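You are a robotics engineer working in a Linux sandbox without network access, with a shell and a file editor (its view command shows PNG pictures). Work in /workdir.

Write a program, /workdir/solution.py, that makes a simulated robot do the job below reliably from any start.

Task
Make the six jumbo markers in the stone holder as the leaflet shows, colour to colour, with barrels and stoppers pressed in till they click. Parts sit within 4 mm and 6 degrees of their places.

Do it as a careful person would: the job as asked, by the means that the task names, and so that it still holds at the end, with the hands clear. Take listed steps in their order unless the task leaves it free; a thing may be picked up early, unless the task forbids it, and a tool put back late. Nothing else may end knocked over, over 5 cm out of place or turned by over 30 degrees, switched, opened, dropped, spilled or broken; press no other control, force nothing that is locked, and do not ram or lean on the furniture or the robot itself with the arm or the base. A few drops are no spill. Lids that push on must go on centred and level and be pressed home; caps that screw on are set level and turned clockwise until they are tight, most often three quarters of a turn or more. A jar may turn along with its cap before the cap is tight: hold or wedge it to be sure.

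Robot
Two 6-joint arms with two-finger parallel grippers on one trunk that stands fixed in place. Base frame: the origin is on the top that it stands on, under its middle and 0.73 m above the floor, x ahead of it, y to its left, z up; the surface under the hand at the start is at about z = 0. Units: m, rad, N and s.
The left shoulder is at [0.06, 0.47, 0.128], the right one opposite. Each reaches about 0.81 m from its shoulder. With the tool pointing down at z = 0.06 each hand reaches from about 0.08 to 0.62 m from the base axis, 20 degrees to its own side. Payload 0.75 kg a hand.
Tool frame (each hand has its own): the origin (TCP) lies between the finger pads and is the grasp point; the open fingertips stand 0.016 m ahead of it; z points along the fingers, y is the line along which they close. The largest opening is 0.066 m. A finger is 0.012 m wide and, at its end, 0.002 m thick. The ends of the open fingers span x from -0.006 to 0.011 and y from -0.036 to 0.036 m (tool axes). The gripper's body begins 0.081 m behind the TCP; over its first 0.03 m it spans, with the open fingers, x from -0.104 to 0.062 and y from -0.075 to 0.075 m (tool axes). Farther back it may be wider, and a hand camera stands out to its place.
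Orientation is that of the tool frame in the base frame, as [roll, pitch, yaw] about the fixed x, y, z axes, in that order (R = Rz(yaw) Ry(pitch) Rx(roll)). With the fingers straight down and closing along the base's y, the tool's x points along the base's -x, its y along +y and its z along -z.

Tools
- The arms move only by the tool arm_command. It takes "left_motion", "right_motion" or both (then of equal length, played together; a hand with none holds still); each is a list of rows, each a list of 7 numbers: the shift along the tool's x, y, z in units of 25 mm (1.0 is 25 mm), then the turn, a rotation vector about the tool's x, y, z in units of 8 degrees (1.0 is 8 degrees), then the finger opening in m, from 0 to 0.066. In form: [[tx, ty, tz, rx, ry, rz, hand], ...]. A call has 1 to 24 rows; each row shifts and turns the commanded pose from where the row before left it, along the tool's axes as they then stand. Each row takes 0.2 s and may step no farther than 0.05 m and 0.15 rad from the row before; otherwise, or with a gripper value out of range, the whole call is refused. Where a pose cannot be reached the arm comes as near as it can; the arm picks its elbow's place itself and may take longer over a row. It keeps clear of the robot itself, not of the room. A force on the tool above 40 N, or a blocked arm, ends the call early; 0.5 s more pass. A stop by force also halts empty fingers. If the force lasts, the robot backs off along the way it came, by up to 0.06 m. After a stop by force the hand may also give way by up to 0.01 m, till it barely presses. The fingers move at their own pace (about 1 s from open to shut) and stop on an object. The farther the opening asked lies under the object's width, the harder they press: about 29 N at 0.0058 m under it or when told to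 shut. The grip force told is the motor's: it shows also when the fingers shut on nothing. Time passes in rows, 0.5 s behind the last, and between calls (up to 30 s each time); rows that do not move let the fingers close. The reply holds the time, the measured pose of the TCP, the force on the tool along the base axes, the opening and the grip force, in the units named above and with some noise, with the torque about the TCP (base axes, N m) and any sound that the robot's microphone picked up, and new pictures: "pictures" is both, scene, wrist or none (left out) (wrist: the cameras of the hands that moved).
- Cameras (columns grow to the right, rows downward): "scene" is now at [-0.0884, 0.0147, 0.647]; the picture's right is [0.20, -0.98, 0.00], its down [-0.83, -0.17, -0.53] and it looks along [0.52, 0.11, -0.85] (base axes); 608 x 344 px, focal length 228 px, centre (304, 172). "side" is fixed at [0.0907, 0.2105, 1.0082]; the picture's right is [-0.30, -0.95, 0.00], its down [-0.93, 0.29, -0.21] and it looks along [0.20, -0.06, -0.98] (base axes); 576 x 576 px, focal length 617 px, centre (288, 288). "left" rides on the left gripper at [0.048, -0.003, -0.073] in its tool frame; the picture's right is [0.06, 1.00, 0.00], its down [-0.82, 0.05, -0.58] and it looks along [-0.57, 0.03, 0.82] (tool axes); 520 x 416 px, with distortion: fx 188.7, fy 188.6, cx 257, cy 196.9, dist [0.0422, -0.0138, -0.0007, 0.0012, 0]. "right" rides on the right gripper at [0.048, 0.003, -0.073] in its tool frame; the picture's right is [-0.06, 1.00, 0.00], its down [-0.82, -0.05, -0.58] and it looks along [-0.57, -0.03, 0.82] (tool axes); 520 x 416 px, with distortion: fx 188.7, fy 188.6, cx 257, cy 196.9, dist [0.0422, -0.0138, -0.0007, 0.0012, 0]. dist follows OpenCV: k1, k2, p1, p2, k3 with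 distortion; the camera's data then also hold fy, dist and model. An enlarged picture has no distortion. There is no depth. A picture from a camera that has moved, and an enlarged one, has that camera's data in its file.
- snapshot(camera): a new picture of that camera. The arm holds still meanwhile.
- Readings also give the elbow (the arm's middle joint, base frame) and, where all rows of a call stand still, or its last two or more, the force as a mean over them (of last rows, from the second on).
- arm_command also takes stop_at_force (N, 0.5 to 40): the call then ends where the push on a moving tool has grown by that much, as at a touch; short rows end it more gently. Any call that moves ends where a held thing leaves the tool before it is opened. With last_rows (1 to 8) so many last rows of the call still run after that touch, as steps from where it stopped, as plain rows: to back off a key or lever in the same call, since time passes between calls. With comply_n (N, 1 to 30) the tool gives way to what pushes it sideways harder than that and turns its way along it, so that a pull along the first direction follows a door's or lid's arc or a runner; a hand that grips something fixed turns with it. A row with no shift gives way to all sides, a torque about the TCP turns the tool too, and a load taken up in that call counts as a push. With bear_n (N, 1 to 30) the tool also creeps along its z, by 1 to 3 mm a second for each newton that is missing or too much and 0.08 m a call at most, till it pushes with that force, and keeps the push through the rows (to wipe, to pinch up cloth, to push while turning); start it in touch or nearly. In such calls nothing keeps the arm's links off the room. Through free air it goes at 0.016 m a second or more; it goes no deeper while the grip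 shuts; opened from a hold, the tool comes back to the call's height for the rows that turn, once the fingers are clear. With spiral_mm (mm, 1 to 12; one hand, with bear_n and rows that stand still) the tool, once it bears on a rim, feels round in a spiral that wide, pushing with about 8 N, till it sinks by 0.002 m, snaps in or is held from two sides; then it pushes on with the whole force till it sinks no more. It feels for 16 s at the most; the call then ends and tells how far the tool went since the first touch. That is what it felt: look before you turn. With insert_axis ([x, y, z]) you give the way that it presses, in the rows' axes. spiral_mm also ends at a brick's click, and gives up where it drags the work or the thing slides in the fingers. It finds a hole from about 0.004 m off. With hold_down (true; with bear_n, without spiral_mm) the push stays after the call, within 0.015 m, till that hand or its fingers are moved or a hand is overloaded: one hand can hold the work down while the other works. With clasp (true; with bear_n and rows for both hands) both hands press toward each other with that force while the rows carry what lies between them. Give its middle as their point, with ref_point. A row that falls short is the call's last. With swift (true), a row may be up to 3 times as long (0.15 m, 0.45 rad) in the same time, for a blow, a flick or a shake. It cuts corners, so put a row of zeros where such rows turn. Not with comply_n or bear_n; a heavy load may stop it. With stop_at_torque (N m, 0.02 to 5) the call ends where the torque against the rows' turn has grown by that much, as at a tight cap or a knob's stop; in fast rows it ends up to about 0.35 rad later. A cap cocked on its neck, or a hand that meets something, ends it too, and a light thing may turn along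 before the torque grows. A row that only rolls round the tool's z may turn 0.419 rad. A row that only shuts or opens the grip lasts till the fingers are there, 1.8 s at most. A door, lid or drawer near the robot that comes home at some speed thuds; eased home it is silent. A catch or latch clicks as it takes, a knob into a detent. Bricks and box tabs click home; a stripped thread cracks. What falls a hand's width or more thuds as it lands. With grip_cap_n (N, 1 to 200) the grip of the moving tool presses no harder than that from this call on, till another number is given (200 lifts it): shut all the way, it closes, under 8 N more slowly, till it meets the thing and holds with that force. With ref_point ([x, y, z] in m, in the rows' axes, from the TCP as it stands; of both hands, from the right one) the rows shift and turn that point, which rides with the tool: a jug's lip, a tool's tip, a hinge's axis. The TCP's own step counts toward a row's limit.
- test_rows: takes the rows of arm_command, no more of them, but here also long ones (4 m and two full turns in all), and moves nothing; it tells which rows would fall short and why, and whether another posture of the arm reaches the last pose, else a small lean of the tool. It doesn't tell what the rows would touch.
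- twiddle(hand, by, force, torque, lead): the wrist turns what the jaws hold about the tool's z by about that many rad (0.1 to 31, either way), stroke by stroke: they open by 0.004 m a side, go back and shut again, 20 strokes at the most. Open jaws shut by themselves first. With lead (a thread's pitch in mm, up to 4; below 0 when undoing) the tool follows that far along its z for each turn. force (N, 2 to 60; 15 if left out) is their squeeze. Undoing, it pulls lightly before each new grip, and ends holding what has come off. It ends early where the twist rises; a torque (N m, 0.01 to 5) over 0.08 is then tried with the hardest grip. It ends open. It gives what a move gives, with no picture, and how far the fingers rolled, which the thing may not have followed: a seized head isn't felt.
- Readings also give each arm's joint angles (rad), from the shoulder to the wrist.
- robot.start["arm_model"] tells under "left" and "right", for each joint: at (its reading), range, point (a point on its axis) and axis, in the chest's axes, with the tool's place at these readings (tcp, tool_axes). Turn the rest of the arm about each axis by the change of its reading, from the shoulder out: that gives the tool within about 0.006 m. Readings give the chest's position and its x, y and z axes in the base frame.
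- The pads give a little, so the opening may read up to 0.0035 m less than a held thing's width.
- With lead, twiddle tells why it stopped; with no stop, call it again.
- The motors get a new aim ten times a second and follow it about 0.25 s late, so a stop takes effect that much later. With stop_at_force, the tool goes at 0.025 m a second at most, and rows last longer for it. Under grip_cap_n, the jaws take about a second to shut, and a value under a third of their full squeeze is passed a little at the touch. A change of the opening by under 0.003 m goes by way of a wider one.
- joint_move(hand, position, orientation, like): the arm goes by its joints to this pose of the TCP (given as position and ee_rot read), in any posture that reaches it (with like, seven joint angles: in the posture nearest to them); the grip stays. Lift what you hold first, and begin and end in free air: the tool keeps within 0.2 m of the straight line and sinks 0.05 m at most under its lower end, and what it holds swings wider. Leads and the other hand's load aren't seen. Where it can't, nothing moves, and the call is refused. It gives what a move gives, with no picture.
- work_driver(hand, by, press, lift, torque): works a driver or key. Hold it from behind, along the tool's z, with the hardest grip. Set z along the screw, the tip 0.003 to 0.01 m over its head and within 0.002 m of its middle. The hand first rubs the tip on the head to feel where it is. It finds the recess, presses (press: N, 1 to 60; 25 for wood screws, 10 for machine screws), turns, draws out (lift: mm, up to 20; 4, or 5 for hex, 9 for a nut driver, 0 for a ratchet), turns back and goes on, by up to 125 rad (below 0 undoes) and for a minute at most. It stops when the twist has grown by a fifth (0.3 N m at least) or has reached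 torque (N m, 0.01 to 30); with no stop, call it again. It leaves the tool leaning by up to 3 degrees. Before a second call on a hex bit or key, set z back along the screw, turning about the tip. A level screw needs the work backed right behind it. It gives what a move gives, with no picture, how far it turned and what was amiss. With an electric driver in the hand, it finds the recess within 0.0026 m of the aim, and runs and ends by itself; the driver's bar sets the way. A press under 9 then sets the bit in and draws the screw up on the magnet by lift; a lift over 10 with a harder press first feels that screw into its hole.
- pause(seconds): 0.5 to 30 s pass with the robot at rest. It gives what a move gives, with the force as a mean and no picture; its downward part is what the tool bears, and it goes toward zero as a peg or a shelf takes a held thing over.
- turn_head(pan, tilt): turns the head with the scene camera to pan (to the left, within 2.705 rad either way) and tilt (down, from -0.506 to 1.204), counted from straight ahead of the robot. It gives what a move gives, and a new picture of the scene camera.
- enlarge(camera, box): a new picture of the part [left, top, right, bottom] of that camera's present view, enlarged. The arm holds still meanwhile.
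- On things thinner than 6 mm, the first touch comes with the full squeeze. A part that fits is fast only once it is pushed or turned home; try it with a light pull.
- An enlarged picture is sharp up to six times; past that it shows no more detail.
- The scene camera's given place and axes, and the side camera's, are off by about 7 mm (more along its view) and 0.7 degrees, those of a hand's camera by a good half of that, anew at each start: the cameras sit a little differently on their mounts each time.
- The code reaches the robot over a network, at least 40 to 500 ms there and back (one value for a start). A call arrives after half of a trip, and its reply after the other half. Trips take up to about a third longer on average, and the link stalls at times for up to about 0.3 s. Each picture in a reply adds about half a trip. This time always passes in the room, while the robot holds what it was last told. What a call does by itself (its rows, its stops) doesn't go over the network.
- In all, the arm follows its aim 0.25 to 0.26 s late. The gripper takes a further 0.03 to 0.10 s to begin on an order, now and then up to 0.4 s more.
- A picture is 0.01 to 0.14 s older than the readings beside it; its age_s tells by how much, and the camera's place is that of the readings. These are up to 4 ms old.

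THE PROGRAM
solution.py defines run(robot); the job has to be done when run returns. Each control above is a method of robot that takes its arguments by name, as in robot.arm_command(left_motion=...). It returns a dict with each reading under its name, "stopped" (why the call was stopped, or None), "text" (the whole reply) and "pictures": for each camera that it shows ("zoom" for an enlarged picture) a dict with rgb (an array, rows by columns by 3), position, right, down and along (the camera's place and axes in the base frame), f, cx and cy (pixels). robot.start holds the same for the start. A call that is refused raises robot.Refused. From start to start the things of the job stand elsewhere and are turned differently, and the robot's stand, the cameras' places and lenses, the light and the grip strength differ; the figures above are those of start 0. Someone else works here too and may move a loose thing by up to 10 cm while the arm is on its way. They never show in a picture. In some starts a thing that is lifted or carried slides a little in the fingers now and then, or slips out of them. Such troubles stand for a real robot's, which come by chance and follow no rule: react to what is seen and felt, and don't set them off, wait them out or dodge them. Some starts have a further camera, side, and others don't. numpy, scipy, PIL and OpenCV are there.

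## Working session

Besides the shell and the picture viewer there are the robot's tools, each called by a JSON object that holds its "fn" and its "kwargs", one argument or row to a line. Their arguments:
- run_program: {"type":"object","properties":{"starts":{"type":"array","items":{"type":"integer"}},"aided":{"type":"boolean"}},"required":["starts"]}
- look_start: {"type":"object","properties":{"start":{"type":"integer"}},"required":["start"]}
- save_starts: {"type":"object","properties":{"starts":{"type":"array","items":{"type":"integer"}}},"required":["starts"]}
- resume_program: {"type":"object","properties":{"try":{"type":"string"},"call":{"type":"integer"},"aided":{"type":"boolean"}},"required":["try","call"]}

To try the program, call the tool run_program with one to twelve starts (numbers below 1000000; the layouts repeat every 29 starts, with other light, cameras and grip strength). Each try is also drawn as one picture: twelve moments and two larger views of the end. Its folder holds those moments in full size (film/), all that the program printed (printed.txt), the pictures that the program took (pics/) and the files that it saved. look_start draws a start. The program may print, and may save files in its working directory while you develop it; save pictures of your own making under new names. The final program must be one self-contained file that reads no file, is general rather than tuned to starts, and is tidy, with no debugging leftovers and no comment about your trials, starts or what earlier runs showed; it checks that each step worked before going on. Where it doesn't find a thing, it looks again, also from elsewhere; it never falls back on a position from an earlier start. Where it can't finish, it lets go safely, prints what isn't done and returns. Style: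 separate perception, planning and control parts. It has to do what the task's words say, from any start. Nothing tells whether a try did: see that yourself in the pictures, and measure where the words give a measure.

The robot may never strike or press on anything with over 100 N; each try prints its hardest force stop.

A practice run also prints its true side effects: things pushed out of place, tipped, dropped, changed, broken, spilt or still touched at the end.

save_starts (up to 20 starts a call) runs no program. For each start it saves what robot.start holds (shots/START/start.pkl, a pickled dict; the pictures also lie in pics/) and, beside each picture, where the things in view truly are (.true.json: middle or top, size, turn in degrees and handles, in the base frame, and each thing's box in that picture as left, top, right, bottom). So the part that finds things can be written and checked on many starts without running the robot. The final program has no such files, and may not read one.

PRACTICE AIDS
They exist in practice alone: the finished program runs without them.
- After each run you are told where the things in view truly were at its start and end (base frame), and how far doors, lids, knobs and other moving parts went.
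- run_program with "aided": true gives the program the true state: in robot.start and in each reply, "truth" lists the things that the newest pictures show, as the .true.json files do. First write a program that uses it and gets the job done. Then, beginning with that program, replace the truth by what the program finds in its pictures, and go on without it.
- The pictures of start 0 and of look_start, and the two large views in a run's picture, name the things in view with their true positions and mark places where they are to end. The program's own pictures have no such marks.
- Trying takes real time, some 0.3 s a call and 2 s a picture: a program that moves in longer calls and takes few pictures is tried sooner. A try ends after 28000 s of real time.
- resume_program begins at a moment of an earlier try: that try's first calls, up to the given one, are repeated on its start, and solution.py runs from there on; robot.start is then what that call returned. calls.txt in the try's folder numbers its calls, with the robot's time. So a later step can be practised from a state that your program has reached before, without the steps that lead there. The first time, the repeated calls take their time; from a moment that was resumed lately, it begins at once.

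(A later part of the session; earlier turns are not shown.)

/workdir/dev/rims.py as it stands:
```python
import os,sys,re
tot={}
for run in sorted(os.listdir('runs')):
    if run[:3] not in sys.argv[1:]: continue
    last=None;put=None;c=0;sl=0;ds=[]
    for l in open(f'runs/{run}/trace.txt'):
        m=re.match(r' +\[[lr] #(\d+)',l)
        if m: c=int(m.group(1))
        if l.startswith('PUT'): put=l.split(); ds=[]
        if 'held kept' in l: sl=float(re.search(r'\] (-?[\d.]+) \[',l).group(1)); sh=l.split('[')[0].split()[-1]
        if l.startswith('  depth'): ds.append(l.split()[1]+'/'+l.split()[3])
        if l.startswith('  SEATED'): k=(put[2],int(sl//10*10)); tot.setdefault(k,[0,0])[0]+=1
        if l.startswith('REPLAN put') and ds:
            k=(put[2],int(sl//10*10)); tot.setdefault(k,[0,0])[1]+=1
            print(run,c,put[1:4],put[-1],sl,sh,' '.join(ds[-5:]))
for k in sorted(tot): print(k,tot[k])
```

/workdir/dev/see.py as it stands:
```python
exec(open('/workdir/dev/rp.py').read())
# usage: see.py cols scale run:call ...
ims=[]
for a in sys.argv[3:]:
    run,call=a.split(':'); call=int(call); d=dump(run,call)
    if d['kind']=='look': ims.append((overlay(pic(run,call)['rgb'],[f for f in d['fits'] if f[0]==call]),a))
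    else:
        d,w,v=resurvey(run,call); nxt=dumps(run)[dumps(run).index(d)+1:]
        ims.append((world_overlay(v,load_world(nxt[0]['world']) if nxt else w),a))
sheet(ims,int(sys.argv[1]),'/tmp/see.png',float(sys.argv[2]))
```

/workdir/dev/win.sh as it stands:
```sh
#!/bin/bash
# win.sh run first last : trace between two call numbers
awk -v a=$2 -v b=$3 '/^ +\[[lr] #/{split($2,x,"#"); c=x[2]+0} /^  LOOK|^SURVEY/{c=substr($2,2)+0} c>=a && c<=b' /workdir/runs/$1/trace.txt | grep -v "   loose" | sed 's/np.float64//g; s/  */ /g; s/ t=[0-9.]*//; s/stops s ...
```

{"fn": "run_program", "kwargs": {
  "starts": [3033,3034,3035,3036,3037,3038,3039,3040,3041,3042,3043,3044]
}}

```text
start 3033: the program ran to its end; ended at 997 s after 958 calls; force stops 0; side effects: none; picture: runs/033_start3033/film.png
truly, at the start (base frame, m): stone marker holder middle [0.256, 0.208, 0.02], turned -28.0 degrees; red ink core middle [0.312, -0.146, 0.047], turned -89.0 degrees; orange ink core middle [0.36, -0.146, 0.047], turned -89.0 degrees; yellow ink core middle [0.311, -0.05, 0.047], turned -89.0 degrees; green ink core middle [0.36, -0.098, 0.047], turned -89.0 degrees; blue ink core middle [0.312, -0.098, 0.047], turned -89.0 degrees; purple ink core middle [0.359, -0.05, 0.047], turned -89.0 degrees; red marker barrel middle [0.31, 0.403, 0.071], turned -102.0 degrees; red end stopper middle [0.31, -0.183, 0.011], turned 43.0 degrees; orange marker barrel middle [0.273, 0.459, 0.071], turned -102.0 degrees; orange end stopper middle [0.154, 0.071, 0.011], turned 85.0 degrees; yellow marker barrel middle [0.3, 0.356, 0.071], turned -102.0 degrees; yellow end stopper middle [0.424, 0.129, 0.011], turned 122.0 degrees; green marker barrel middle [0.253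, 0.365, 0.071], turned -102.0 degrees; green end stopper middle [0.485, -0.106, 0.011], turned 136.0 degrees; blue marker barrel middle [0.32, 0.45, 0.071], turned -102.0 degrees
truly, at the end (base frame, m): stone marker holder middle [0.256, 0.208, 0.02], turned -28.0 degrees; red ink core middle [0.164, 0.258, 0.087], turned -47.0 degrees; orange ink core middle [0.2, 0.237, 0.087], turned -81.0 degrees; yellow ink core middle [0.238, 0.218, 0.087], turned -80.0 degrees; green ink core middle [0.276, 0.197, 0.087], turned -61.0 degrees; blue ink core middle [0.311, 0.178, 0.087], turned -67.0 degrees; purple ink core middle [0.349, 0.158, 0.087], turned -71.0 degrees; red marker barrel middle [0.163, 0.257, 0.075], turned -162.0 degrees; red end stopper middle [0.164, 0.257, 0.142], turned 26.0 degrees; orange marker barrel middle [0.2, 0.237, 0.075], turned 119.0 degrees; orange end stopper middle [0.201, 0.237, 0.142], turned 93.0 degrees; yellow marker barrel middle [0.238, 0.217, 0.075], turned 121.0 degrees; yellow end stopper middle [0.238, 0.217, 0.142], turned -146.0 degrees; green marker barrel middle [0.275, 0.198, 0.075], turned 107.0 degrees; green end stopper middle [0.276, 0.198, 0.142], turned 103.0 degrees; blue marker barrel middle [0.311, 0.178, 0.075], turned 82.0 degrees
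All six markers are made.

start 3034: the program ran to its end; ended at 1062 s after 983 calls; force stops 0; side effects: none; picture: runs/033_start3034/film.png
truly, at the start (base frame, m): stone marker holder middle [0.286, 0.067, 0.02], turned -64.0 degrees; red ink core middle [0.342, -0.252, 0.047], turned -92.0 degrees; orange ink core middle [0.39, -0.254, 0.047], turned -92.0 degrees; yellow ink core middle [0.346, -0.156, 0.047], turned -92.0 degrees; green ink core middle [0.392, -0.206, 0.047], turned -92.0 degrees; blue ink core middle [0.344, -0.204, 0.047], turned -92.0 degrees; purple ink core middle [0.394, -0.158, 0.047], turned -92.0 degrees; red marker barrel middle [0.259, 0.335, 0.071], turned -62.0 degrees; red end stopper middle [0.464, -0.203, 0.011], turned 105.0 degrees; orange marker barrel middle [0.194, 0.354, 0.071], turned -62.0 degrees; orange end stopper middle [0.185, -0.209, 0.011], turned -51.0 degrees; yellow marker barrel middle [0.282, 0.293, 0.071], turned -62.0 degrees; yellow end stopper middle [0.18, -0.145, 0.011], turned 40.0 degrees; green marker barrel middle [0.239, 0.27, 0.071], turned -62.0 degrees; green end stopper middle [0.235, -0.108, 0.011], turned 48.0 degrees; blue marker barrel middle [0.236, 0.377, 0.071], turned -62.0 degrees
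truly, at the end (base frame, m): stone marker holder middle [0.286, 0.067, 0.02], turned -64.0 degrees; red ink core middle [0.241, 0.161, 0.087], turned -103.0 degrees; orange ink core middle [0.258, 0.124, 0.087], turned -97.0 degrees; yellow ink core middle [0.276, 0.085, 0.087], turned -13.0 degrees; green ink core middle [0.295, 0.048, 0.087], turned -111.0 degrees; blue ink core middle [0.314, 0.01, 0.087], turned -87.0 degrees; purple ink core middle [0.332, -0.027, 0.087], turned -80.0 degrees; red marker barrel middle [0.24, 0.161, 0.075], turned -63.0 degrees; red end stopper middle [0.239, 0.161, 0.142], turned 86.0 degrees; orange marker barrel middle [0.259, 0.123, 0.075], turned -93.0 degrees; orange end stopper middle [0.259, 0.124, 0.142], turned 13.0 degrees; yellow marker barrel middle [0.277, 0.085, 0.075], turned -42.0 degrees; yellow end stopper middle [0.276, 0.085, 0.142], turned 57.0 degrees; green marker barrel middle [0.295, 0.048, 0.075], turned -42.0 degrees; green end stopper middle [0.296, 0.047, 0.142], turned 67.0 degrees; blue marker barrel middle [0.314, 0.01, 0.075], turned -67.0 degrees
All six markers are made.

start 3035: the program ran to its end; ended at 1186 s after 889 calls; force stops 0; side effects: none; picture: runs/033_start3035/film.png
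truly, at the start (base frame, m): stone marker holder middle [0.36, 0.127, 0.02], turned 86.0 degrees; red ink core middle [0.343, -0.164, 0.047], turned -86.0 degrees; orange ink core middle [0.391, -0.161, 0.047], turned -86.0 degrees; yellow ink core middle [0.337, -0.068, 0.047], turned -86.0 degrees; green ink core middle [0.388, -0.113, 0.047], turned -86.0 degrees; blue ink core middle [0.34, -0.116, 0.047], turned -86.0 degrees; purple ink core middle [0.384, -0.065, 0.047], turned -86.0 degrees; red marker barrel middle [0.332, 0.419, 0.071], turned -104.0 degrees; red end stopper middle [0.445, -0.192, 0.011], turned -69.0 degrees; orange marker barrel middle [0.297, 0.478, 0.071], turned -104.0 degrees; orange end stopper middle [0.16, 0.104, 0.011], turned -110.0 degrees; yellow marker barrel middle [0.32, 0.373, 0.071], turned -104.0 degrees; yellow end stopper middle [0.282, 0.032, 0.011], turned 41.0 degrees; green marker barrel middle [0.273, 0.385, 0.071], turned -104.0 degrees; green end stopper middle [0.168, -0.2, 0.011], turned 119.0 degrees; blue marker barrel middle [0.343, 0.466, 0.071], turned -104.0 degrees
truly, at the end (base frame, m): stone marker holder middle [0.36, 0.127, 0.02], turned 86.0 degrees; red ink core middle [0.353, 0.023, 0.087], turned -110.0 degrees; orange ink core middle [0.355, 0.065, 0.087], turned -97.0 degrees; yellow ink core middle [0.359, 0.107, 0.087], turned -67.0 degrees; green ink core middle [0.363, 0.148, 0.087], turned -57.0 degrees; blue ink core middle [0.366, 0.189, 0.087], turned -55.0 degrees; purple ink core middle [0.369, 0.232, 0.087], turned -93.0 degrees; red marker barrel middle [0.353, 0.022, 0.075], turned -155.0 degrees; red end stopper middle [0.353, 0.022, 0.142], turned -129.0 degrees;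 orange marker barrel middle [0.356, 0.064, 0.075], turned -142.0 degrees; orange end stopper middle [0.356, 0.064, 0.142], turned -130.0 degrees; yellow marker barrel middle [0.359, 0.106, 0.075], turned -131.0 degrees; yellow end stopper middle [0.359, 0.106, 0.142], turned 0.0 degrees; green marker barrel middle [0.362, 0.148, 0.075], turned -146.0 degrees; green end stopper middle [0.362, 0.148, 0.142], turned 151.0 degrees; blue marker barrel middle [0.365, 0.19, 0.075], turned -158.0 degrees
there is no way to take the purple stopper where it seems to be; looking again
All six markers are made.

start 3036: the program ran to its end; ended at 925 s after 851 calls; force stops 0; side effects: none; picture: runs/033_start3036/film.png
truly, at the start (base frame, m): stone marker holder middle [0.285, 0.075, 0.02], turned -92.0 degrees; red ink core middle [0.325, -0.287, 0.047], turned -92.0 degrees; orange ink core middle [0.373, -0.288, 0.047], turned -92.0 degrees; yellow ink core middle [0.328, -0.191, 0.047], turned -92.0 degrees; green ink core middle [0.375, -0.24, 0.047], turned -92.0 degrees; blue ink core middle [0.327, -0.239, 0.047], turned -92.0 degrees; purple ink core middle [0.376, -0.193, 0.047], turned -92.0 degrees; red marker barrel middle [0.25, 0.323, 0.071], turned -99.0 degrees; red end stopper middle [0.272, -0.327, 0.011], turned -41.0 degrees; orange marker barrel middle [0.211, 0.378, 0.071], turned -99.0 degrees; orange end stopper middle [0.185, -0.113, 0.011], turned 80.0 degrees; yellow marker barrel middle [0.243, 0.276, 0.071], turned -99.0 degrees; yellow end stopper middle [0.447, -0.254, 0.011], turned -139.0 degrees; green marker barrel middle [0.195, 0.284, 0.071], turned -99.0 degrees; green end stopper middle [0.36, 0.013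, 0.011], turned 62.0 degrees; blue marker barrel middle [0.258, 0.37, 0.071], turned -99.0 degrees
truly, at the end (base frame, m): stone marker holder middle [0.285, 0.075, 0.02], turned -92.0 degrees; red ink core middle [0.29, 0.181, 0.087], turned -109.0 degrees; orange ink core middle [0.288, 0.137, 0.087], turned -124.0 degrees; yellow ink core middle [0.285, 0.095, 0.087], turned -40.0 degrees; green ink core middle [0.284, 0.054, 0.087], turned -97.0 degrees; blue ink core middle [0.282, 0.012, 0.087], turned -102.0 degrees; purple ink core middle [0.281, -0.029, 0.087], turned -89.0 degrees; red marker barrel middle [0.289, 0.181, 0.075], turned -139.0 degrees; red end stopper middle [0.29, 0.181, 0.142], turned -59.0 degrees; orange marker barrel middle [0.288, 0.138, 0.075], turned -22.0 degrees; orange end stopper middle [0.288, 0.138, 0.142], turned 98.0 degrees; yellow marker barrel middle [0.285, 0.096, 0.075], turned -144.0 degrees; yellow end stopper middle [0.285, 0.095, 0.142], turned -161.0 degrees; green marker barrel middle [0.283, 0.054, 0.075], turned -90.0 degrees; green end stopper middle [0.282, 0.053, 0.142], turned 103.0 degrees; blue marker barrel middle [0.283, 0.012, 0.075], turned -138.0 degrees
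All six markers are made.

start 3037: the program ran to its end; ended at 958 s after 850 calls; force stops 0; side effects: none; picture: runs/033_start3037/film.png
truly, at the start (base frame, m): stone marker holder middle [0.25, 0.089, 0.02], turned 41.0 degrees; red ink core middle [0.347, -0.253, 0.047], turned -90.0 degrees; orange ink core middle [0.395, -0.253, 0.047], turned -90.0 degrees; yellow ink core middle [0.347, -0.157, 0.047], turned -90.0 degrees; green ink core middle [0.395, -0.205, 0.047], turned -90.0 degrees; blue ink core middle [0.347, -0.205, 0.047], turned -90.0 degrees; purple ink core middle [0.395, -0.157, 0.047], turned -90.0 degrees; red marker barrel middle [0.223, 0.337, 0.071], turned -68.0 degrees; red end stopper middle [0.398, -0.058, 0.011], turned -26.0 degrees; orange marker barrel middle [0.16, 0.364, 0.071], turned -68.0 degrees; orange end stopper middle [0.459, -0.284, 0.011], turned -18.0 degrees; yellow marker barrel middle [0.241, 0.293, 0.071], turned -68.0 degrees; yellow end stopper middle [0.421, -0.099, 0.011], turned 33.0 degrees; green marker barrel middle [0.196, 0.275, 0.071], turned -68.0 degrees; green end stopper middle [0.317, -0.117, 0.011], turned -136.0 degrees; blue marker barrel middle [0.205, 0.382, 0.071], turned -68.0 degrees
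truly, at the end (base frame, m): stone marker holder middle [0.25, 0.089, 0.02], turned 41.0 degrees; red ink core middle [0.17, 0.021, 0.087], turned -81.0 degrees; orange ink core middle [0.203, 0.047, 0.087], turned -56.0 degrees; yellow ink core middle [0.234, 0.075, 0.087], turned -20.0 degrees; green ink core middle [0.266, 0.103, 0.087], turned -73.0 degrees; blue ink core middle [0.296, 0.13, 0.087], turned -104.0 degrees; purple ink core middle [0.329, 0.158, 0.087], turned -141.0 degrees; red marker barrel middle [0.171, 0.02, 0.075], turned -66.0 degrees; red end stopper middle [0.171, 0.02, 0.142], turned 23.0 degrees; orange marker barrel middle [0.203, 0.048, 0.075], turned -176.0 degrees; orange end stopper middle [0.203, 0.048, 0.142], turned -26.0 degrees; yellow marker barrel middle [0.234, 0.075, 0.075], turned -87.0 degrees; yellow end stopper middle [0.234, 0.075, 0.142], turned 18.0 degrees; green marker barrel middle [0.266, 0.102, 0.075], turned -102.0 degrees; green end stopper middle [0.266, 0.102, 0.142], turned -106.0 degrees; blue marker barrel middle [0.297, 0.13, 0.075], turned -114.0 degrees
All six markers are made.

start 3038: the program ran to its end; ended at 1142 s after 878 calls; force stops 0; side effects: none; picture: runs/033_start3038/film.png
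truly, at the start (base frame, m): stone marker holder middle [0.188, 0.072, 0.02], turned 113.0 degrees; red ink core middle [0.358, -0.239, 0.047], turned -91.0 degrees; orange ink core middle [0.406, -0.239, 0.047], turned -91.0 degrees; yellow ink core middle [0.359, -0.143, 0.047], turned -91.0 degrees; green ink core middle [0.406, -0.191, 0.047], turned -91.0 degrees; blue ink core middle [0.358, -0.191, 0.047], turned -91.0 degrees; purple ink core middle [0.407, -0.143, 0.047], turned -91.0 degrees; red marker barrel middle [0.245, 0.309, 0.071], turned -113.0 degrees; red end stopper middle [0.415, 0.021, 0.011], turned -80.0 degrees; orange marker barrel middle [0.22, 0.372, 0.071], turned -113.0 degrees; orange end stopper middle [0.475, -0.27, 0.011], turned -127.0 degrees; yellow marker barrel middle [0.227, 0.264, 0.071], turned -113.0 degrees; yellow end stopper middle [0.2, -0.125, 0.011], turned -153.0 degrees; green marker barrel middle [0.183, 0.283, 0.071], turned -113.0 degrees; green end stopper middle [0.34, -0.309, 0.011], turned -65.0 degrees; blue marker barrel middle [0.264, 0.353, 0.071], turned -113.0 degrees
truly, at the end (base frame, m): stone marker holder middle [0.188, 0.072, 0.02], turned 113.0 degrees; red ink core middle [0.229, -0.024, 0.087], turned -78.0 degrees; orange ink core middle [0.212, 0.015, 0.087], turned -58.0 degrees; yellow ink core middle [0.196, 0.052, 0.087], turned -37.0 degrees; green ink core middle [0.18, 0.092, 0.087], turned -92.0 degrees; blue ink core middle [0.162, 0.129, 0.087], turned -78.0 degrees; purple ink core middle [0.145, 0.169, 0.087], turned -95.0 degrees; red marker barrel middle [0.23, -0.024, 0.075], turned 177.0 degrees; red end stopper middle [0.23, -0.024, 0.142], turned -85.0 degrees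; orange marker barrel middle [0.213, 0.014, 0.075], turned -136.0 degrees; orange end stopper middle [0.212, 0.014, 0.142], turned -106.0 degrees; yellow marker barrel middle [0.196, 0.053, 0.075], turned -150.0 degrees; yellow end stopper middle [0.196, 0.053, 0.142], turned -75.0 degrees; green marker barrel middle [0.179, 0.091, 0.075], turned 179.0 degrees; green end stopper middle [0.179, 0.092, 0.142], turned -42.0 degrees; blue marker barrel middle [0.163, 0.13, 0.075], turned -149.0 degrees
All six markers are made.

start 3039: the program ran to its end; ended at 805 s after 841 calls; force stops 0; side effects: none; picture: runs/033_start3039/film.png
truly, at the start (base frame, m): stone marker holder middle [0.216, 0.083, 0.02], turned 5.0 degrees; red ink core middle [0.308, -0.269, 0.047], turned -111.0 degrees; orange ink core middle [0.353, -0.287, 0.047], turned -111.0 degrees; yellow ink core middle [0.343, -0.18, 0.047], turned -111.0 degrees; green ink core middle [0.37, -0.242, 0.047], turned -111.0 degrees; blue ink core middle [0.326, -0.225, 0.047], turned -111.0 degrees; purple ink core middle [0.388, -0.197, 0.047], turned -111.0 degrees; red marker barrel middle [0.22, 0.279, 0.071], turned -119.0 degrees; red end stopper middle [0.334, -0.046, 0.011], turned 89.0 degrees; orange marker barrel middle [0.201, 0.344, 0.071], turned -119.0 degrees; orange end stopper middle [0.165, -0.005, 0.011], turned -27.0 degrees; yellow marker barrel middle [0.197, 0.237, 0.071], turned -119.0 degrees; yellow end stopper middle [0.325, -0.001, 0.011], turned -90.0 degrees; green marker barrel middle [0.155, 0.26, 0.071], turned -119.0 degrees; green end stopper middle [0.155, -0.219, 0.011], turned -58.0 degrees; blue marker barrel middle [0.243,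 0.321, 0.071], turned -119.0 degrees
truly, at the end (base frame, m): stone marker holder middle [0.216, 0.083, 0.02], turned 5.0 degrees; red ink core middle [0.112, 0.074, 0.087], turned -55.0 degrees; orange ink core middle [0.153, 0.078, 0.087], turned -27.0 degrees; yellow ink core middle [0.195, 0.082, 0.087], turned -44.0 degrees; green ink core middle [0.238, 0.085, 0.087], turned -120.0 degrees; blue ink core middle [0.28, 0.089, 0.087], turned -55.0 degrees; purple ink core middle [0.321, 0.093, 0.087], turned -39.0 degrees; red marker barrel middle [0.111, 0.074, 0.075], turned -168.0 degrees; red end stopper middle [0.111, 0.073, 0.142], turned 72.0 degrees; orange marker barrel middle [0.153, 0.078, 0.075], turned 164.0 degrees; orange end stopper middle [0.154, 0.078, 0.142], turned -60.0 degrees; yellow marker barrel middle [0.195, 0.082, 0.076], turned 155.0 degrees; yellow end stopper middle [0.195, 0.083, 0.142], turned -30.0 degrees; green marker barrel middle [0.237, 0.085, 0.075], turned -152.0 degrees; green end stopper middle [0.237, 0.085, 0.142], turned 16.0 degrees; blue marker barrel middle [0.279, 0.089, 0.075], turned 155.0 degrees
All six markers are made.

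start 3040: the program ran to its end; ended at 1096 s after 925 calls; force stops 0; side effects: none; picture: runs/033_start3040/film.png
truly, at the start (base frame, m): stone marker holder middle [0.195, 0.139, 0.02], turned 164.0 degrees; red ink core middle [0.347, -0.153, 0.047], turned -90.0 degrees; orange ink core middle [0.395, -0.153, 0.047], turned -90.0 degrees; yellow ink core middle [0.347, -0.057, 0.047], turned -90.0 degrees; green ink core middle [0.395, -0.105, 0.047], turned -90.0 degrees; blue ink core middle [0.347, -0.105, 0.047], turned -90.0 degrees; purple ink core middle [0.395, -0.057, 0.047], turned -90.0 degrees; red marker barrel middle [0.294, 0.387, 0.071], turned -81.0 degrees; red end stopper middle [0.462, -0.175, 0.011], turned 168.0 degrees; orange marker barrel middle [0.239, 0.427, 0.071], turned -82.0 degrees; orange end stopper middle [0.284, 0.059, 0.01], turned -11.0 degrees; yellow marker barrel middle [0.301, 0.34, 0.071], turned -81.0 degrees; yellow end stopper middle [0.329, 0.017, 0.011], turned -24.0 degrees; green marker barrel middle [0.253, 0.332, 0.071], turned -81.0 degrees; green end stopper middle [0.286, -0.211, 0.011], turned 92.0 degrees; blue marker barrel middle [0.286, 0.435, 0.071], turned -81.0 degrees
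truly, at the end (base frame, m): stone marker holder middle [0.195, 0.139, 0.02], turned 164.0 degrees; red ink core middle [0.295, 0.11, 0.087], turned -35.0 degrees; orange ink core middle [0.256, 0.12, 0.087], turned -30.0 degrees; yellow ink core middle [0.215, 0.132, 0.087], turned -85.0 degrees; green ink core middle [0.175, 0.146, 0.087], turned -91.0 degrees; blue ink core middle [0.136, 0.156, 0.087], turned -104.0 degrees; purple ink core middle [0.094, 0.168, 0.087], turned -127.0 degrees; red marker barrel middle [0.296, 0.11, 0.075], turned -173.0 degrees; red end stopper middle [0.297, 0.111, 0.142], turned -117.0 degrees; orange marker barrel middle [0.256, 0.121, 0.075], turned -112.0 degrees; orange end stopper middle [0.256, 0.121, 0.142], turned 171.0 degrees; yellow marker barrel middle [0.215, 0.133, 0.075], turned -139.0 degrees; yellow end stopper middle [0.215, 0.133, 0.142], turned -45.0 degrees; green marker barrel middle [0.175, 0.145, 0.075], turned -73.0 degrees; green end stopper middle [0.175, 0.145, 0.142], turned 59.0 degrees; blue marker barrel middle [0.135, 0.156, 0.075], turned -130.0 degrees
All six markers are made.

start 3041: the program ran to its end; ended at 1052 s after 1032 calls; force stops 0; side effects: none; picture: runs/033_start3041/film.png
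truly, at the start (base frame, m): stone marker holder middle [0.295, 0.176, 0.02], turned -73.0 degrees; red ink core middle [0.333, -0.201, 0.047], turned -89.0 degrees; orange ink core middle [0.381, -0.2, 0.047], turned -89.0 degrees; yellow ink core middle [0.331, -0.105, 0.047], turned -89.0 degrees; green ink core middle [0.38, -0.152, 0.047], turned -89.0 degrees; blue ink core middle [0.332, -0.153, 0.047], turned -89.0 degrees; purple ink core middle [0.379, -0.104, 0.047], turned -89.0 degrees; red marker barrel middle [0.322, 0.409, 0.071], turned -98.0 degrees; red end stopper middle [0.449, -0.085, 0.011], turned 120.0 degrees; orange marker barrel middle [0.281, 0.463, 0.071], turned -98.0 degrees; orange end stopper middle [0.318, 0.005, 0.011], turned -90.0 degrees; yellow marker barrel middle [0.316, 0.362, 0.071], turned -98.0 degrees; yellow end stopper middle [0.205, -0.046, 0.011], turned -113.0 degrees; green marker barrel middle [0.268, 0.368, 0.071], turned -98.0 degrees; green end stopper middle [0.449, -0.212, 0.009], turned -98.0 degrees; blue marker barrel middle [0.329, 0.457, 0.071], turned -98.0 degrees
truly, at the end (base frame, m): stone marker holder middle [0.295, 0.176, 0.02], turned -73.0 degrees; red ink core middle [0.264, 0.276, 0.087], turned -9.0 degrees; orange ink core middle [0.277, 0.236, 0.087], turned -24.0 degrees; yellow ink core middle [0.288, 0.195, 0.087], turned -67.0 degrees; green ink core middle [0.301, 0.155, 0.087], turned -178.0 degrees; blue ink core middle [0.315, 0.116, 0.087], turned -107.0 degrees; purple ink core middle [0.327, 0.074, 0.087], turned -77.0 degrees; red marker barrel middle [0.264, 0.276, 0.075], turned -127.0 degrees; red end stopper middle [0.264, 0.276, 0.142], turned 140.0 degrees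; orange marker barrel middle [0.276, 0.236, 0.075], turned -139.0 degrees; orange end stopper middle [0.276, 0.235, 0.142], turned -167.0 degrees; yellow marker barrel middle [0.289, 0.196, 0.075], turned -162.0 degrees; yellow end stopper middle [0.289, 0.196, 0.142], turned -87.0 degrees; green marker barrel middle [0.301, 0.156, 0.075], turned -137.0 degrees; green end stopper middle [0.302, 0.156, 0.142], turned -111.0 degrees; blue marker barrel middle [0.314, 0.116, 0.075], turned 166.0 degrees
All six markers are made.

start 3042: the program ran to its end; ended at 1030 s after 936 calls; force stops 0; side effects: none; picture: runs/033_start3042/film.png
truly, at the start (base frame, m): stone marker holder middle [0.173, 0.182, 0.02], turned 148.0 degrees; red ink core middle [0.348, -0.122, 0.047], turned -84.0 degrees; orange ink core middle [0.396, -0.117, 0.047], turned -84.0 degrees; yellow ink core middle [0.338, -0.027, 0.047], turned -84.0 degrees; green ink core middle [0.391, -0.07, 0.047], turned -84.0 degrees; blue ink core middle [0.343, -0.074, 0.047], turned -84.0 degrees; purple ink core middle [0.386, -0.022, 0.047], turned -84.0 degrees; red marker barrel middle [0.406, 0.329, 0.071], turned -84.0 degrees; red end stopper middle [0.414, 0.045, 0.011], turned -43.0 degrees; orange marker barrel middle [0.354, 0.373, 0.071], turned -84.0 degrees; orange end stopper middle [0.367, 0.121, 0.011], turned 104.0 degrees; yellow marker barrel middle [0.411, 0.282, 0.071], turned -84.0 degrees; yellow end stopper middle [0.46, -0.163, 0.011], turned -51.0 degrees; green marker barrel middle [0.363, 0.277, 0.071], turned -84.0 degrees; green end stopper middle [0.18, 0.046, 0.011], turned 77.0 degrees; blue marker barrel middle [0.402, 0.377,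 0.071], turned -84.0 degrees
truly, at the end (base frame, m): stone marker holder middle [0.173, 0.182, 0.02], turned 148.0 degrees; red ink core middle [0.263, 0.127, 0.087], turned -94.0 degrees; orange ink core middle [0.227, 0.148, 0.087], turned -102.0 degrees; yellow ink core middle [0.191, 0.171, 0.087], turned -68.0 degrees; green ink core middle [0.154, 0.192, 0.087], turned -78.0 degrees; blue ink core middle [0.119, 0.214, 0.087], turned -108.0 degrees; purple ink core middle [0.083, 0.236, 0.087], turned -92.0 degrees; red marker barrel middle [0.262, 0.126, 0.075], turned -142.0 degrees; red end stopper middle [0.263, 0.126, 0.142], turned -41.0 degrees; orange marker barrel middle [0.226, 0.148, 0.075], turned -119.0 degrees; orange end stopper middle [0.226, 0.148, 0.142], turned 116.0 degrees; yellow marker barrel middle [0.191, 0.171, 0.075], turned -140.0 degrees; yellow end stopper middle [0.192, 0.171, 0.142], turned -47.0 degrees; green marker barrel middle [0.155, 0.192, 0.075], turned -91.0 degrees; green end stopper middle [0.155, 0.192, 0.142], turned 91.0 degrees; blue marker barrel middle [0.119, 0.214, 0.075], turned -138.0 degrees
All six markers are made.

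start 3043: the program ran to its end; ended at 902 s after 919 calls; force stops 0; side effects: none; picture: runs/033_start3043/film.png
truly, at the start (base frame, m): stone marker holder middle [0.136, 0.221, 0.02], turned -157.0 degrees; red ink core middle [0.346, -0.164, 0.047], turned -93.0 degrees; orange ink core middle [0.393, -0.167, 0.047], turned -93.0 degrees; yellow ink core middle [0.35, -0.069, 0.047], turned -93.0 degrees; green ink core middle [0.396, -0.119, 0.047], turned -93.0 degrees; blue ink core middle [0.348, -0.116, 0.047], turned -93.0 degrees; purple ink core middle [0.398, -0.071, 0.047], turned -93.0 degrees; red marker barrel middle [0.332, 0.41, 0.071], turned -119.0 degrees; red end stopper middle [0.354, -0.002, 0.011], turned -31.0 degrees; orange marker barrel middle [0.314, 0.475, 0.071], turned -119.0 degrees; orange end stopper middle [0.407, 0.218, 0.011], turned -55.0 degrees; yellow marker barrel middle [0.308, 0.368, 0.071], turned -119.0 degrees; yellow end stopper middle [0.275, 0.073, 0.011], turned -66.0 degrees; green marker barrel middle [0.267, 0.392, 0.071], turned -119.0 degrees; green end stopper middle [0.196, -0.145, 0.011], turned -93.0 degrees; blue marker barrel middle [0.355, 0.452, 0.071], turned -119.0 degrees
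truly, at the end (base frame, m): stone marker holder middle [0.136, 0.22, 0.02], turned -157.0 degrees; red ink core middle [0.233, 0.26, 0.087], turned -34.0 degrees; orange ink core middle [0.194, 0.244, 0.087], turned -44.0 degrees; yellow ink core middle [0.155, 0.228, 0.087], turned -91.0 degrees; green ink core middle [0.117, 0.211, 0.087], turned -86.0 degrees; blue ink core middle [0.079, 0.196, 0.087], turned -120.0 degrees; purple ink core middle [0.039, 0.18, 0.087], turned -118.0 degrees; red marker barrel middle [0.233, 0.261, 0.075], turned -139.0 degrees; red end stopper middle [0.233, 0.261, 0.142], turned -3.0 degrees; orange marker barrel middle [0.194, 0.245, 0.075], turned -119.0 degrees; orange end stopper middle [0.195, 0.244, 0.142], turned -73.0 degrees; yellow marker barrel middle [0.155, 0.228, 0.075], turned -120.0 degrees; yellow end stopper middle [0.156, 0.228, 0.142], turned -52.0 degrees; green marker barrel middle [0.116, 0.212, 0.075], turned -143.0 degrees; green end stopper middle [0.116, 0.211, 0.142], turned -95.0 degrees; blue marker barrel middle [0.078, 0.196, 0.075], turned -130.0 degrees
All six markers are made.

start 3044: the program ran to its end; ended at 844 s after 844 calls; force stops 0; side effects: none; picture: runs/033_start3044/film.png
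truly, at the start (base frame, m): stone marker holder middle [0.183, 0.022, 0.02], turned -86.0 degrees; red ink core middle [0.316, -0.303, 0.047], turned -87.0 degrees; orange ink core middle [0.364, -0.301, 0.047], turned -87.0 degrees; yellow ink core middle [0.311, -0.207, 0.047], turned -87.0 degrees; green ink core middle [0.361, -0.253, 0.047], turned -87.0 degrees; blue ink core middle [0.313, -0.255, 0.047], turned -87.0 degrees; purple ink core middle [0.359, -0.205, 0.047], turned -87.0 degrees; red marker barrel middle [0.228, 0.256, 0.071], turned -117.0 degrees; red end stopper middle [0.463, -0.333, 0.011], turned 45.0 degrees; orange marker barrel middle [0.207, 0.321, 0.071], turned -117.0 degrees; orange end stopper middle [0.43, 0.056, 0.011], turned -85.0 degrees; yellow marker barrel middle [0.206, 0.213, 0.071], turned -117.0 degrees; yellow end stopper middle [0.366, -0.129, 0.011], turned -19.0 degrees; green marker barrel middle [0.163, 0.235, 0.071], turned -117.0 degrees; green end stopper middle [0.181, -0.245, 0.011], turned -44.0 degrees; blue marker barrel middle [0.25, 0.299, 0.071], turned -117.0 degrees
truly, at the end (base frame, m): stone marker holder middle [0.183, 0.022, 0.02], turned -86.0 degrees; red ink core middle [0.177, 0.127, 0.087], turned -7.0 degrees; orange ink core middle [0.178, 0.084, 0.087], turned -82.0 degrees; yellow ink core middle [0.182, 0.042, 0.087], turned -32.0 degrees; green ink core middle [0.183, 0.001, 0.087], turned -70.0 degrees; blue ink core middle [0.186, -0.042, 0.087], turned -18.0 degrees; purple ink core middle [0.191, -0.082, 0.087], turned -25.0 degrees; red marker barrel middle [0.176, 0.127, 0.075], turned -167.0 degrees; red end stopper middle [0.176, 0.127, 0.142], turned 148.0 degrees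; orange marker barrel middle [0.179, 0.084, 0.075], turned -9.0 degrees; orange end stopper middle [0.179, 0.084, 0.142], turned -108.0 degrees; yellow marker barrel middle [0.181, 0.043, 0.075], turned 176.0 degrees; yellow end stopper middle [0.181, 0.043, 0.142], turned -29.0 degrees; green marker barrel middle [0.184, 0.001, 0.075], turned -128.0 degrees; green end stopper middle [0.184, 0.001, 0.142], turned 29.0 degrees; blue marker barrel middle [0.187, -0.042, 0.075], turned 175.0 degrees
All six markers are made.
```

```bash
cd /workdir && export OMP_NUM_THREADS=1 OPENBLAS_NUM_THREADS=1 && python3 dev/summ.py $(ls runs | grep ^033) 2>&1 | grep -v "   barr\|   ink" | cut -c1-230; python3 dev/summ.py $(ls runs | grep ^033) 2>&1 | grep "   barr" | grep -c P; python3 dev/rims.py 033 2>&1 | head -8; grep -n "NOWAY" -A14 runs/033_start3035/trace.txt | grep -v loose | cut -c1-160 | head -40
```

```text
033_start3033
   stop re:s d10 f8 z152.6 | or:s d10 f9 z152.9 | ye:s d10 f6 z153.3 | gr:s d8 f2 z153.3 r1 | bl:s d9 f2 z153.1 | pu:s d8 f5 z152.6 r1
    #374 relay orange ink; #627 REPLAN put feeler 0.0; #683 relay red stopper
033_start3034
   stop re:sPsPsP d8 f16 z152.9 | re:s d9 f6 z151.9 | or:s d9 f4 z152.6 | ye:s d9 f8 z152.8 | gr:s d8 f5 z151.5 r1 | bl:s d8 f13 z151.9 r1 | pu:s d9 f2 z151.9
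    #775 REPLAN put feeler 0.0; #922 relay purple stopper
033_start3035
   stop re:s d8 f6 z152.2 | or:s d9 f3 z152.2 r1 | ye:s d9 f4 z152.6 | gr:s d8 f1 z152.1 | bl:s d9 f5 z151.9 | pu:s d9 f6 z151.9 r1
    #792 NOWAY purple stopper [ 0.4  -0.21  0.01] [ 0.84 -0.54 -0.  ]; #792 SEEK purple stopper [ 0.4  -0.2   0.01]; #819 relay purple stopper
033_start3036
   stop re:s d7 f3 z152.6 | or:s d9 f3 z153.4 | ye:s d10 f3 z152.5 | gr:s d8 f5 z151.8 r2 | bl:s d9 f7 z152.1 | pu:s d9 f4 z152.3
    
033_start3037
   stop re:s d9 f2 z152.3 | or:s d9 f3 z152.9 r2 | ye:s d10 f7 z153.1 | gr:s d9 f3 z152.7 | bl:s d10 f6 z153.8 | pu:s d10 f8 z152.4 r2
    
033_start3038
   stop re:s d9 f1 z151.7 r1 | or:s d8 f3 z152.4 r2 | ye:s d10 f6 z153.1 r2 | gr:s d9 f1 z152.1 r1 | bl:s d9 f0 z152.6 | pu:s d9 f7 z151.7 r1
    #846 REPLAN put feeler 0.0
033_start3039
   stop re:s d8 f3 z152.4 r2 | or:s d9 f3 z152.4 r1 | ye:s d9 f6 z153.6 | gr:s d9 f3 z152.2 r1 | bl:s d10 f6 z152.6 | pu:s d8 f5 z152.6
    
033_start3040
   stop re:s d9 f6 z152.6 | or:s d8 f3 z153.0 | ye:s d9 f3 z152.5 | gr:s d9 f3 z152.1 | bl:s d8 f2 z152.6 r1 | pu:s d9 f5 z152.8
    #648 relay orange stopper; #809 relay blue stopper
033_start3041
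   stop re:s d9 f4 z152.3 | or:s d9 f5 z152.4 r1 | ye:s d9 f2 z152.5 | gr:s d6 f4 z152.2 | bl:s d9 f4 z152.0 | pu:s d9 f4 z151.8
    #322 relay red ink; #415 relay orange ink; #556 relay green ink; #879 relay green stopper
033_start3042
   stop re:s d9 f5 z152.4 | or:s d9 f6 z152.9 | ye:s d8 f2 z152.2 r2 | gr:s d8 f2 z152.1 | bl:s d9 f6 z152.9 | pu:s d9 f3 z153.3
    #797 relay blue stopper; #877 relay purple stopper
033_start3043
   stop re:s d8 f8 z152.1 | or:s d8 f5 z152.1 r1 | ye:s d9 f5 z152.1 | gr:s d8 f4 z152.2 | bl:s d9 f8 z152.5 | pu:s d8 f4 z152.1
    #324 relay red ink; #423 relay orange ink
033_start3044
   stop re:s d10 f4 z152.3 | or:s d10 f6 z152.6 r1 | ye:s d9 f5 z152.4 | gr:s d9 f7 z151.9 | bl:s d9 f5 z152.3 | pu:s d9 f9 z152.6
    
0
033_start3033 627 ['purple', 'ink', 'core'] final 34.01 0.62 -0.9/0.2 -0.9/3.8 -0.9/2.6 -0.9/5.5 -0.7/7.9
033_start3034 775 ['yellow', 'stopper', 'left'] final 29.06 0.76 -1.4/0.0 -0.7/4.9 -0.5/8.2
033_start3038 846 ['purple', 'stopper', 'left'] final 34.18 0.68 -0.0/-0.3 1.3/2.7 1.7/6.3
('barrel', 10) [72, 0]
('ink', 20) [18, 0]
('ink', 30) [42, 1]
('ink', 40) [11, 0]
('ink', 50) [1, 0]
1788:NOWAY purple stopper [ 0.4  -0.21  0.01] [ 0.84 -0.54 -0.  ]
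1789-SEEK purple stopper [ 0.4  -0.2   0.01]
1790-      [l #793 t=1046.4 n=1 p=[361.9 193.3 191.1] e=[-0.3   0.3  -3.18] a=0.5 f=[-1.6 -0.1 -3.1] w=65.8]  
1791-      [l #794 t=1048.6 n=6 p=[362.9 235.2 194.8] e=[-1.62 -1.3   1.22] a=0.7 f=[-4.3  3.6 -3.5] w=65.8]  
1792-  LOOK #795 left span 0.016
1793-    locate holder 400 0.91 [-0.52 -1.11  0.18] [ 0.71 -0.04  0.24] 1
1794-  offset left [-11.1   -7.57   2.03] [0.7  0.   0.92]
1795-  bore purple barrel 37 37
1796-      [l #796 t=1051.2 n=3 p=[364.  234.6 259.8] e=[ 1.1  -0.6  -2.87] a=0.5 f=[-0.7  0.5 -2.3] w=65.8]  
1797-      [l #797 t=1054.1 n=10 p=[342.9 476.7 263.4] e=[ 0.58 -2.24  0.02] a=0.8 f=[ 3.2 -0.4  2.3] w=65.8]  
1798-      [r #798 t=1057.2 n=10 p=[ 374.6 -223.3  258.9] e=[-1.61 -1.73 -0.65] a=0.2 f=[-4.7 -2.9 -3.5] w=66.0]  
1799-      [r #799 t=1058.7 n=3 p=[ 376.9 -221.8  193.8] e=[ 0.69 -0.23  4.75] a=0.6 f=[0.  1.1 2.1] w=66.0]  
1800-  LOOK #800 right span 0.016
1801-    locate core rack 70 0.59 [5.46 3.27 1.61] [-0.93  0.57  0.06] 1
1802-  offset right [-3.82 -1.92  3.98] [ 0.36 -1.02 -1.14]
```

```bash
cd /workdir && dev/win.sh 033_start3035 799 822 200 | grep -v "^ \[" ; python3 dev/see.py 2 0.8 033_start3035:800 033_start3035:812; sed -n 1,60p dev/mc.py
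```

```text
 LOOK #800 right span 0.016
 locate core rack 70 0.59 [5.46 3.27 1.61] [-0.93 0.57 0.06] 1
 offset right [-3.82 -1.92 3.98] [ 0.36 -1.02 -1.14]
 found purple stopper 1.03 [1.03, 0.76, 0.73, 0.67, 0.65, 0.41, 0.41, 0.38]
TAKE purple stopper right 4.1 [ 0.4 -0.2 0.02] [-0. -0. 1.]
 LOOK #803 right span 0.016
 locate core rack 54 0.65 [-3.2 -1.93 -1.72] [ 0.35 -0.53 -0.62] 1
 offset right [-6.11 -6.14 1.56] [ 2.52 -0.95 -0.78]
 found purple stopper 0.72 [0.72, 0.63, 0.57, 0.57, 0.41, 0.4, 0.34, 0.32]
 LOOK #806 right span 0.006
 locate core rack 31 0.57 [0.7 0.07 1.16] [-0.29 0.01 0.03] 1
 offset right [-5.45 -6.34 2.4 ] [ 2.49 -0.67 -0.8 ]
 measure purple stopper 59 0.95 [ 0.07 -0.84 1.46] [-0.01 0. 1. ]
 eased [0. 1.] 3.6661279850100374 1.218310796174722
 lowered 0 [ 0.51 -0.13 -0.09]
 LOOK #811 right span 0.006
 locate core rack 14 0.64 [ 0.55 -1.68 0.79] [-0.14 -0.12 0.02] 1
 measure purple stopper 64 1.0 [-0.28 -0.86 2.09] [-0.01 0. 1. ]
 lowered 0 [-0.29 -0.24 -0.55]
 took purple stopper [-4.04 -0. 7.99] 18.52950497151196 [-0.32 -0. -0.95]
PUT purple stopper right 0.0 [0.22 0.01 0.02]
# Monte Carlo: can a displaced stopper be taken?  mc.py half nsamples
exec(open('/workdir/dev/rp.py').read())
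import glob,time
def layouts():
    out={}
    if os.path.exists('/workdir/dev/layouts.pkl'): return pickle.load(open('/workdir/dev/layouts.pkl','rb'))
    for dd in sorted(glob.glob('/workdir/runs/0*'))[::-1]:
        run=os.path.basename(dd); n=int(run.split('start')[1])%29
        if run[:3] not in ('030','029','028','027','025','022') or n in out: continue
        D=dumps(run)
        for d in D:
            P=d['world']['parts']
            if d['kind']=='look' and all(P[c+' ink core'][3] for c in COLOURS) and all(P[c+' stopper'][2] is not None and not P[c+' stopper'][0] for c in COLOURS):
                out[n]=(run,d['world'],{s:next(x['shoulder'] for x in D if x.get('side')==s) if any(x.get('side')==s for x in D) else np.array([.06,.47*(1 if s=='left' else -1),.128]) for s in('left','right')}); break
        _D.clear()
    pickle.dump(out,open('/workdir/dev/layouts.pkl','wb')); return out
def scene(n,c):
    run,wd,sh=LAY[n]; w=load_world(wd)
    for k in range(c):
        p=w.parts[STOPPER,k]; p.stand_in(w.holder,k,FITTED_TOP[STOPPER]); p.fitted=True
    return w,Planner(w,{s:Linkage(sh[s]) for s in sh}),w.parts[STOPPER,c]
LAY=layouts()
if __name__=='__main__' and len(sys.argv)>2:
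    rng=np.random.default_rng(int(sys.argv[1])); res=[]
    for n in sorted(LAY)[int(sys.argv[1])::2]:
        for c in range(6):
            w,pl,part=scene(n,c); home=part.pose; ob=pl.obstacles(part); lying=not part.upright
            for k in range(int(sys.argv[2])*(3 if lying else 1)):
                for _ in range(50):
                    a=rng.uniform(0,6.28); pose=home.shifted(rng.uniform(.05,.1)*np.array([np.cos(a),np.sin(a),0]))
                    if ob.distance(pose(STOPPER.tip/2)[None])[0]>.016: break
                part.put(pose); part.not_at=(0,0,0)
                m=pl.plan(part); res.append((n,c,lying,pose.p,pose.R,m.cost if m else np.inf))
    pickle.dump(res,open(f'/tmp/mc{sys.argv[1]}.pkl','wb'))Traceback (most recent call last):
  File "/workdir/dev/see.py", line 5, in <module>
    run,call=a.split(':'); call=int(call); d=dump(run,call)
                                             ~~~~^^^^^^^^^^
  File "<string>", line 12, in dump
StopIteration
```

View /tmp/see.png

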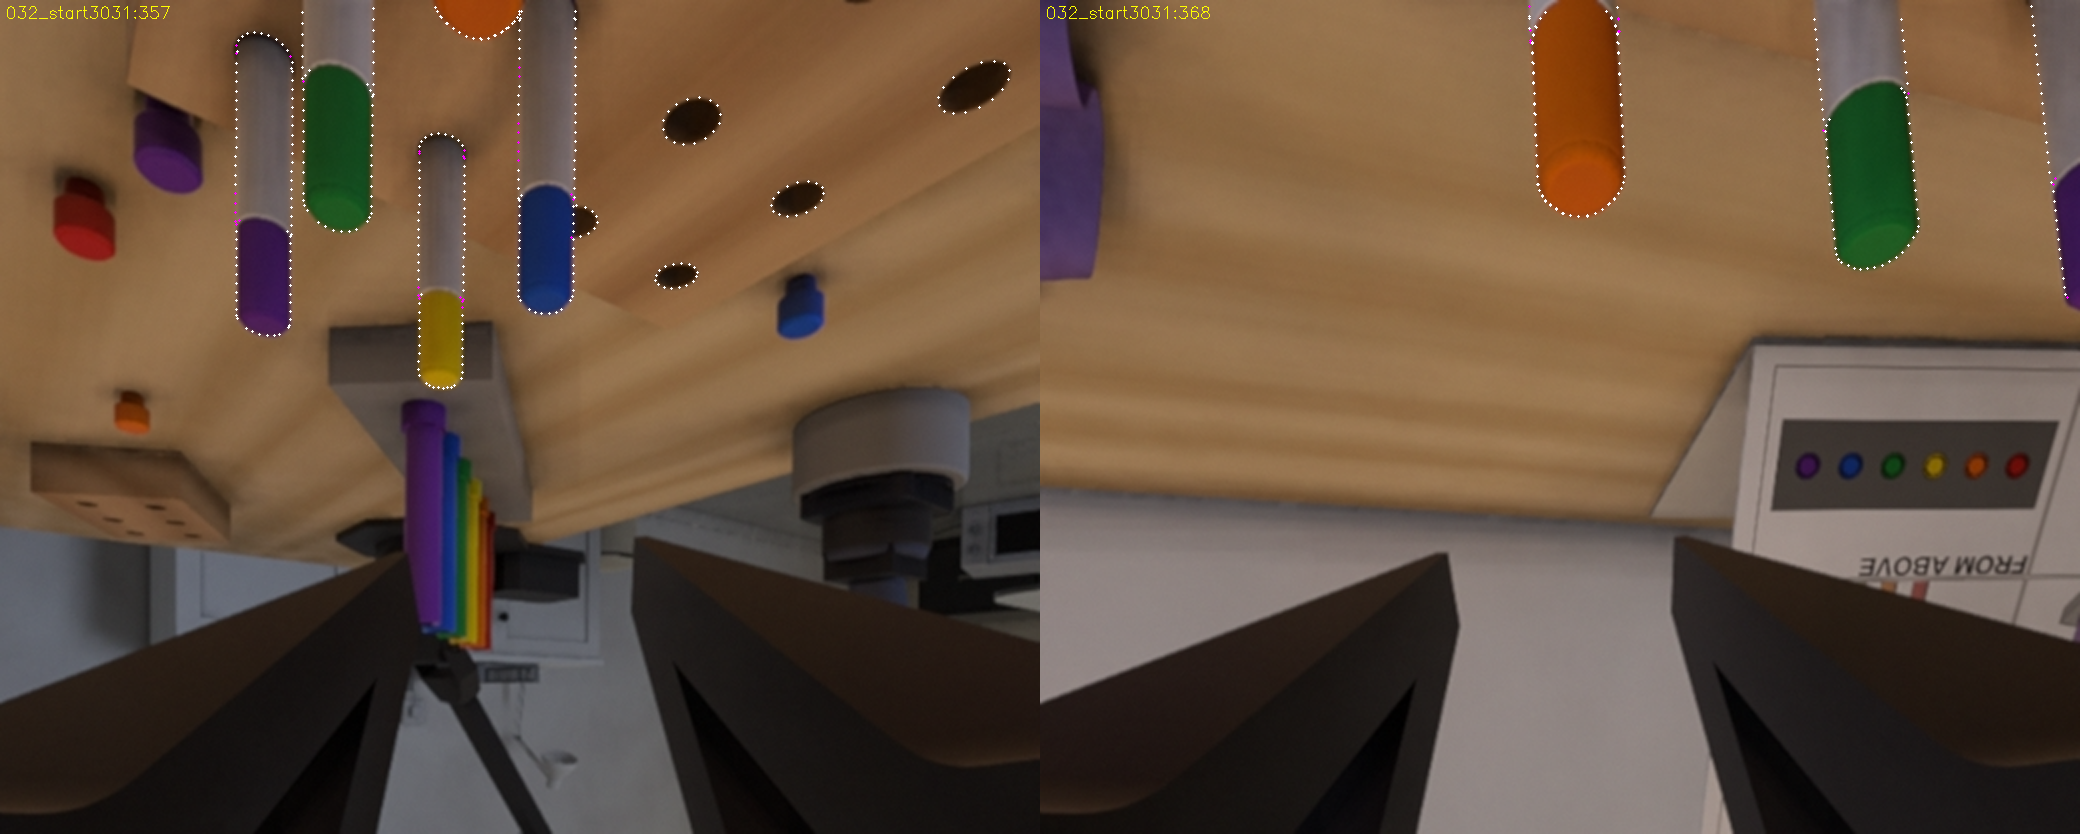

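```bash
cd /workdir && python3 dev/see.py 3 0.6 033_start3035:800 033_start3035:803 033_start3035:806 && cp /tmp/see.png /tmp/see2.png
```

```text
(no output)
```

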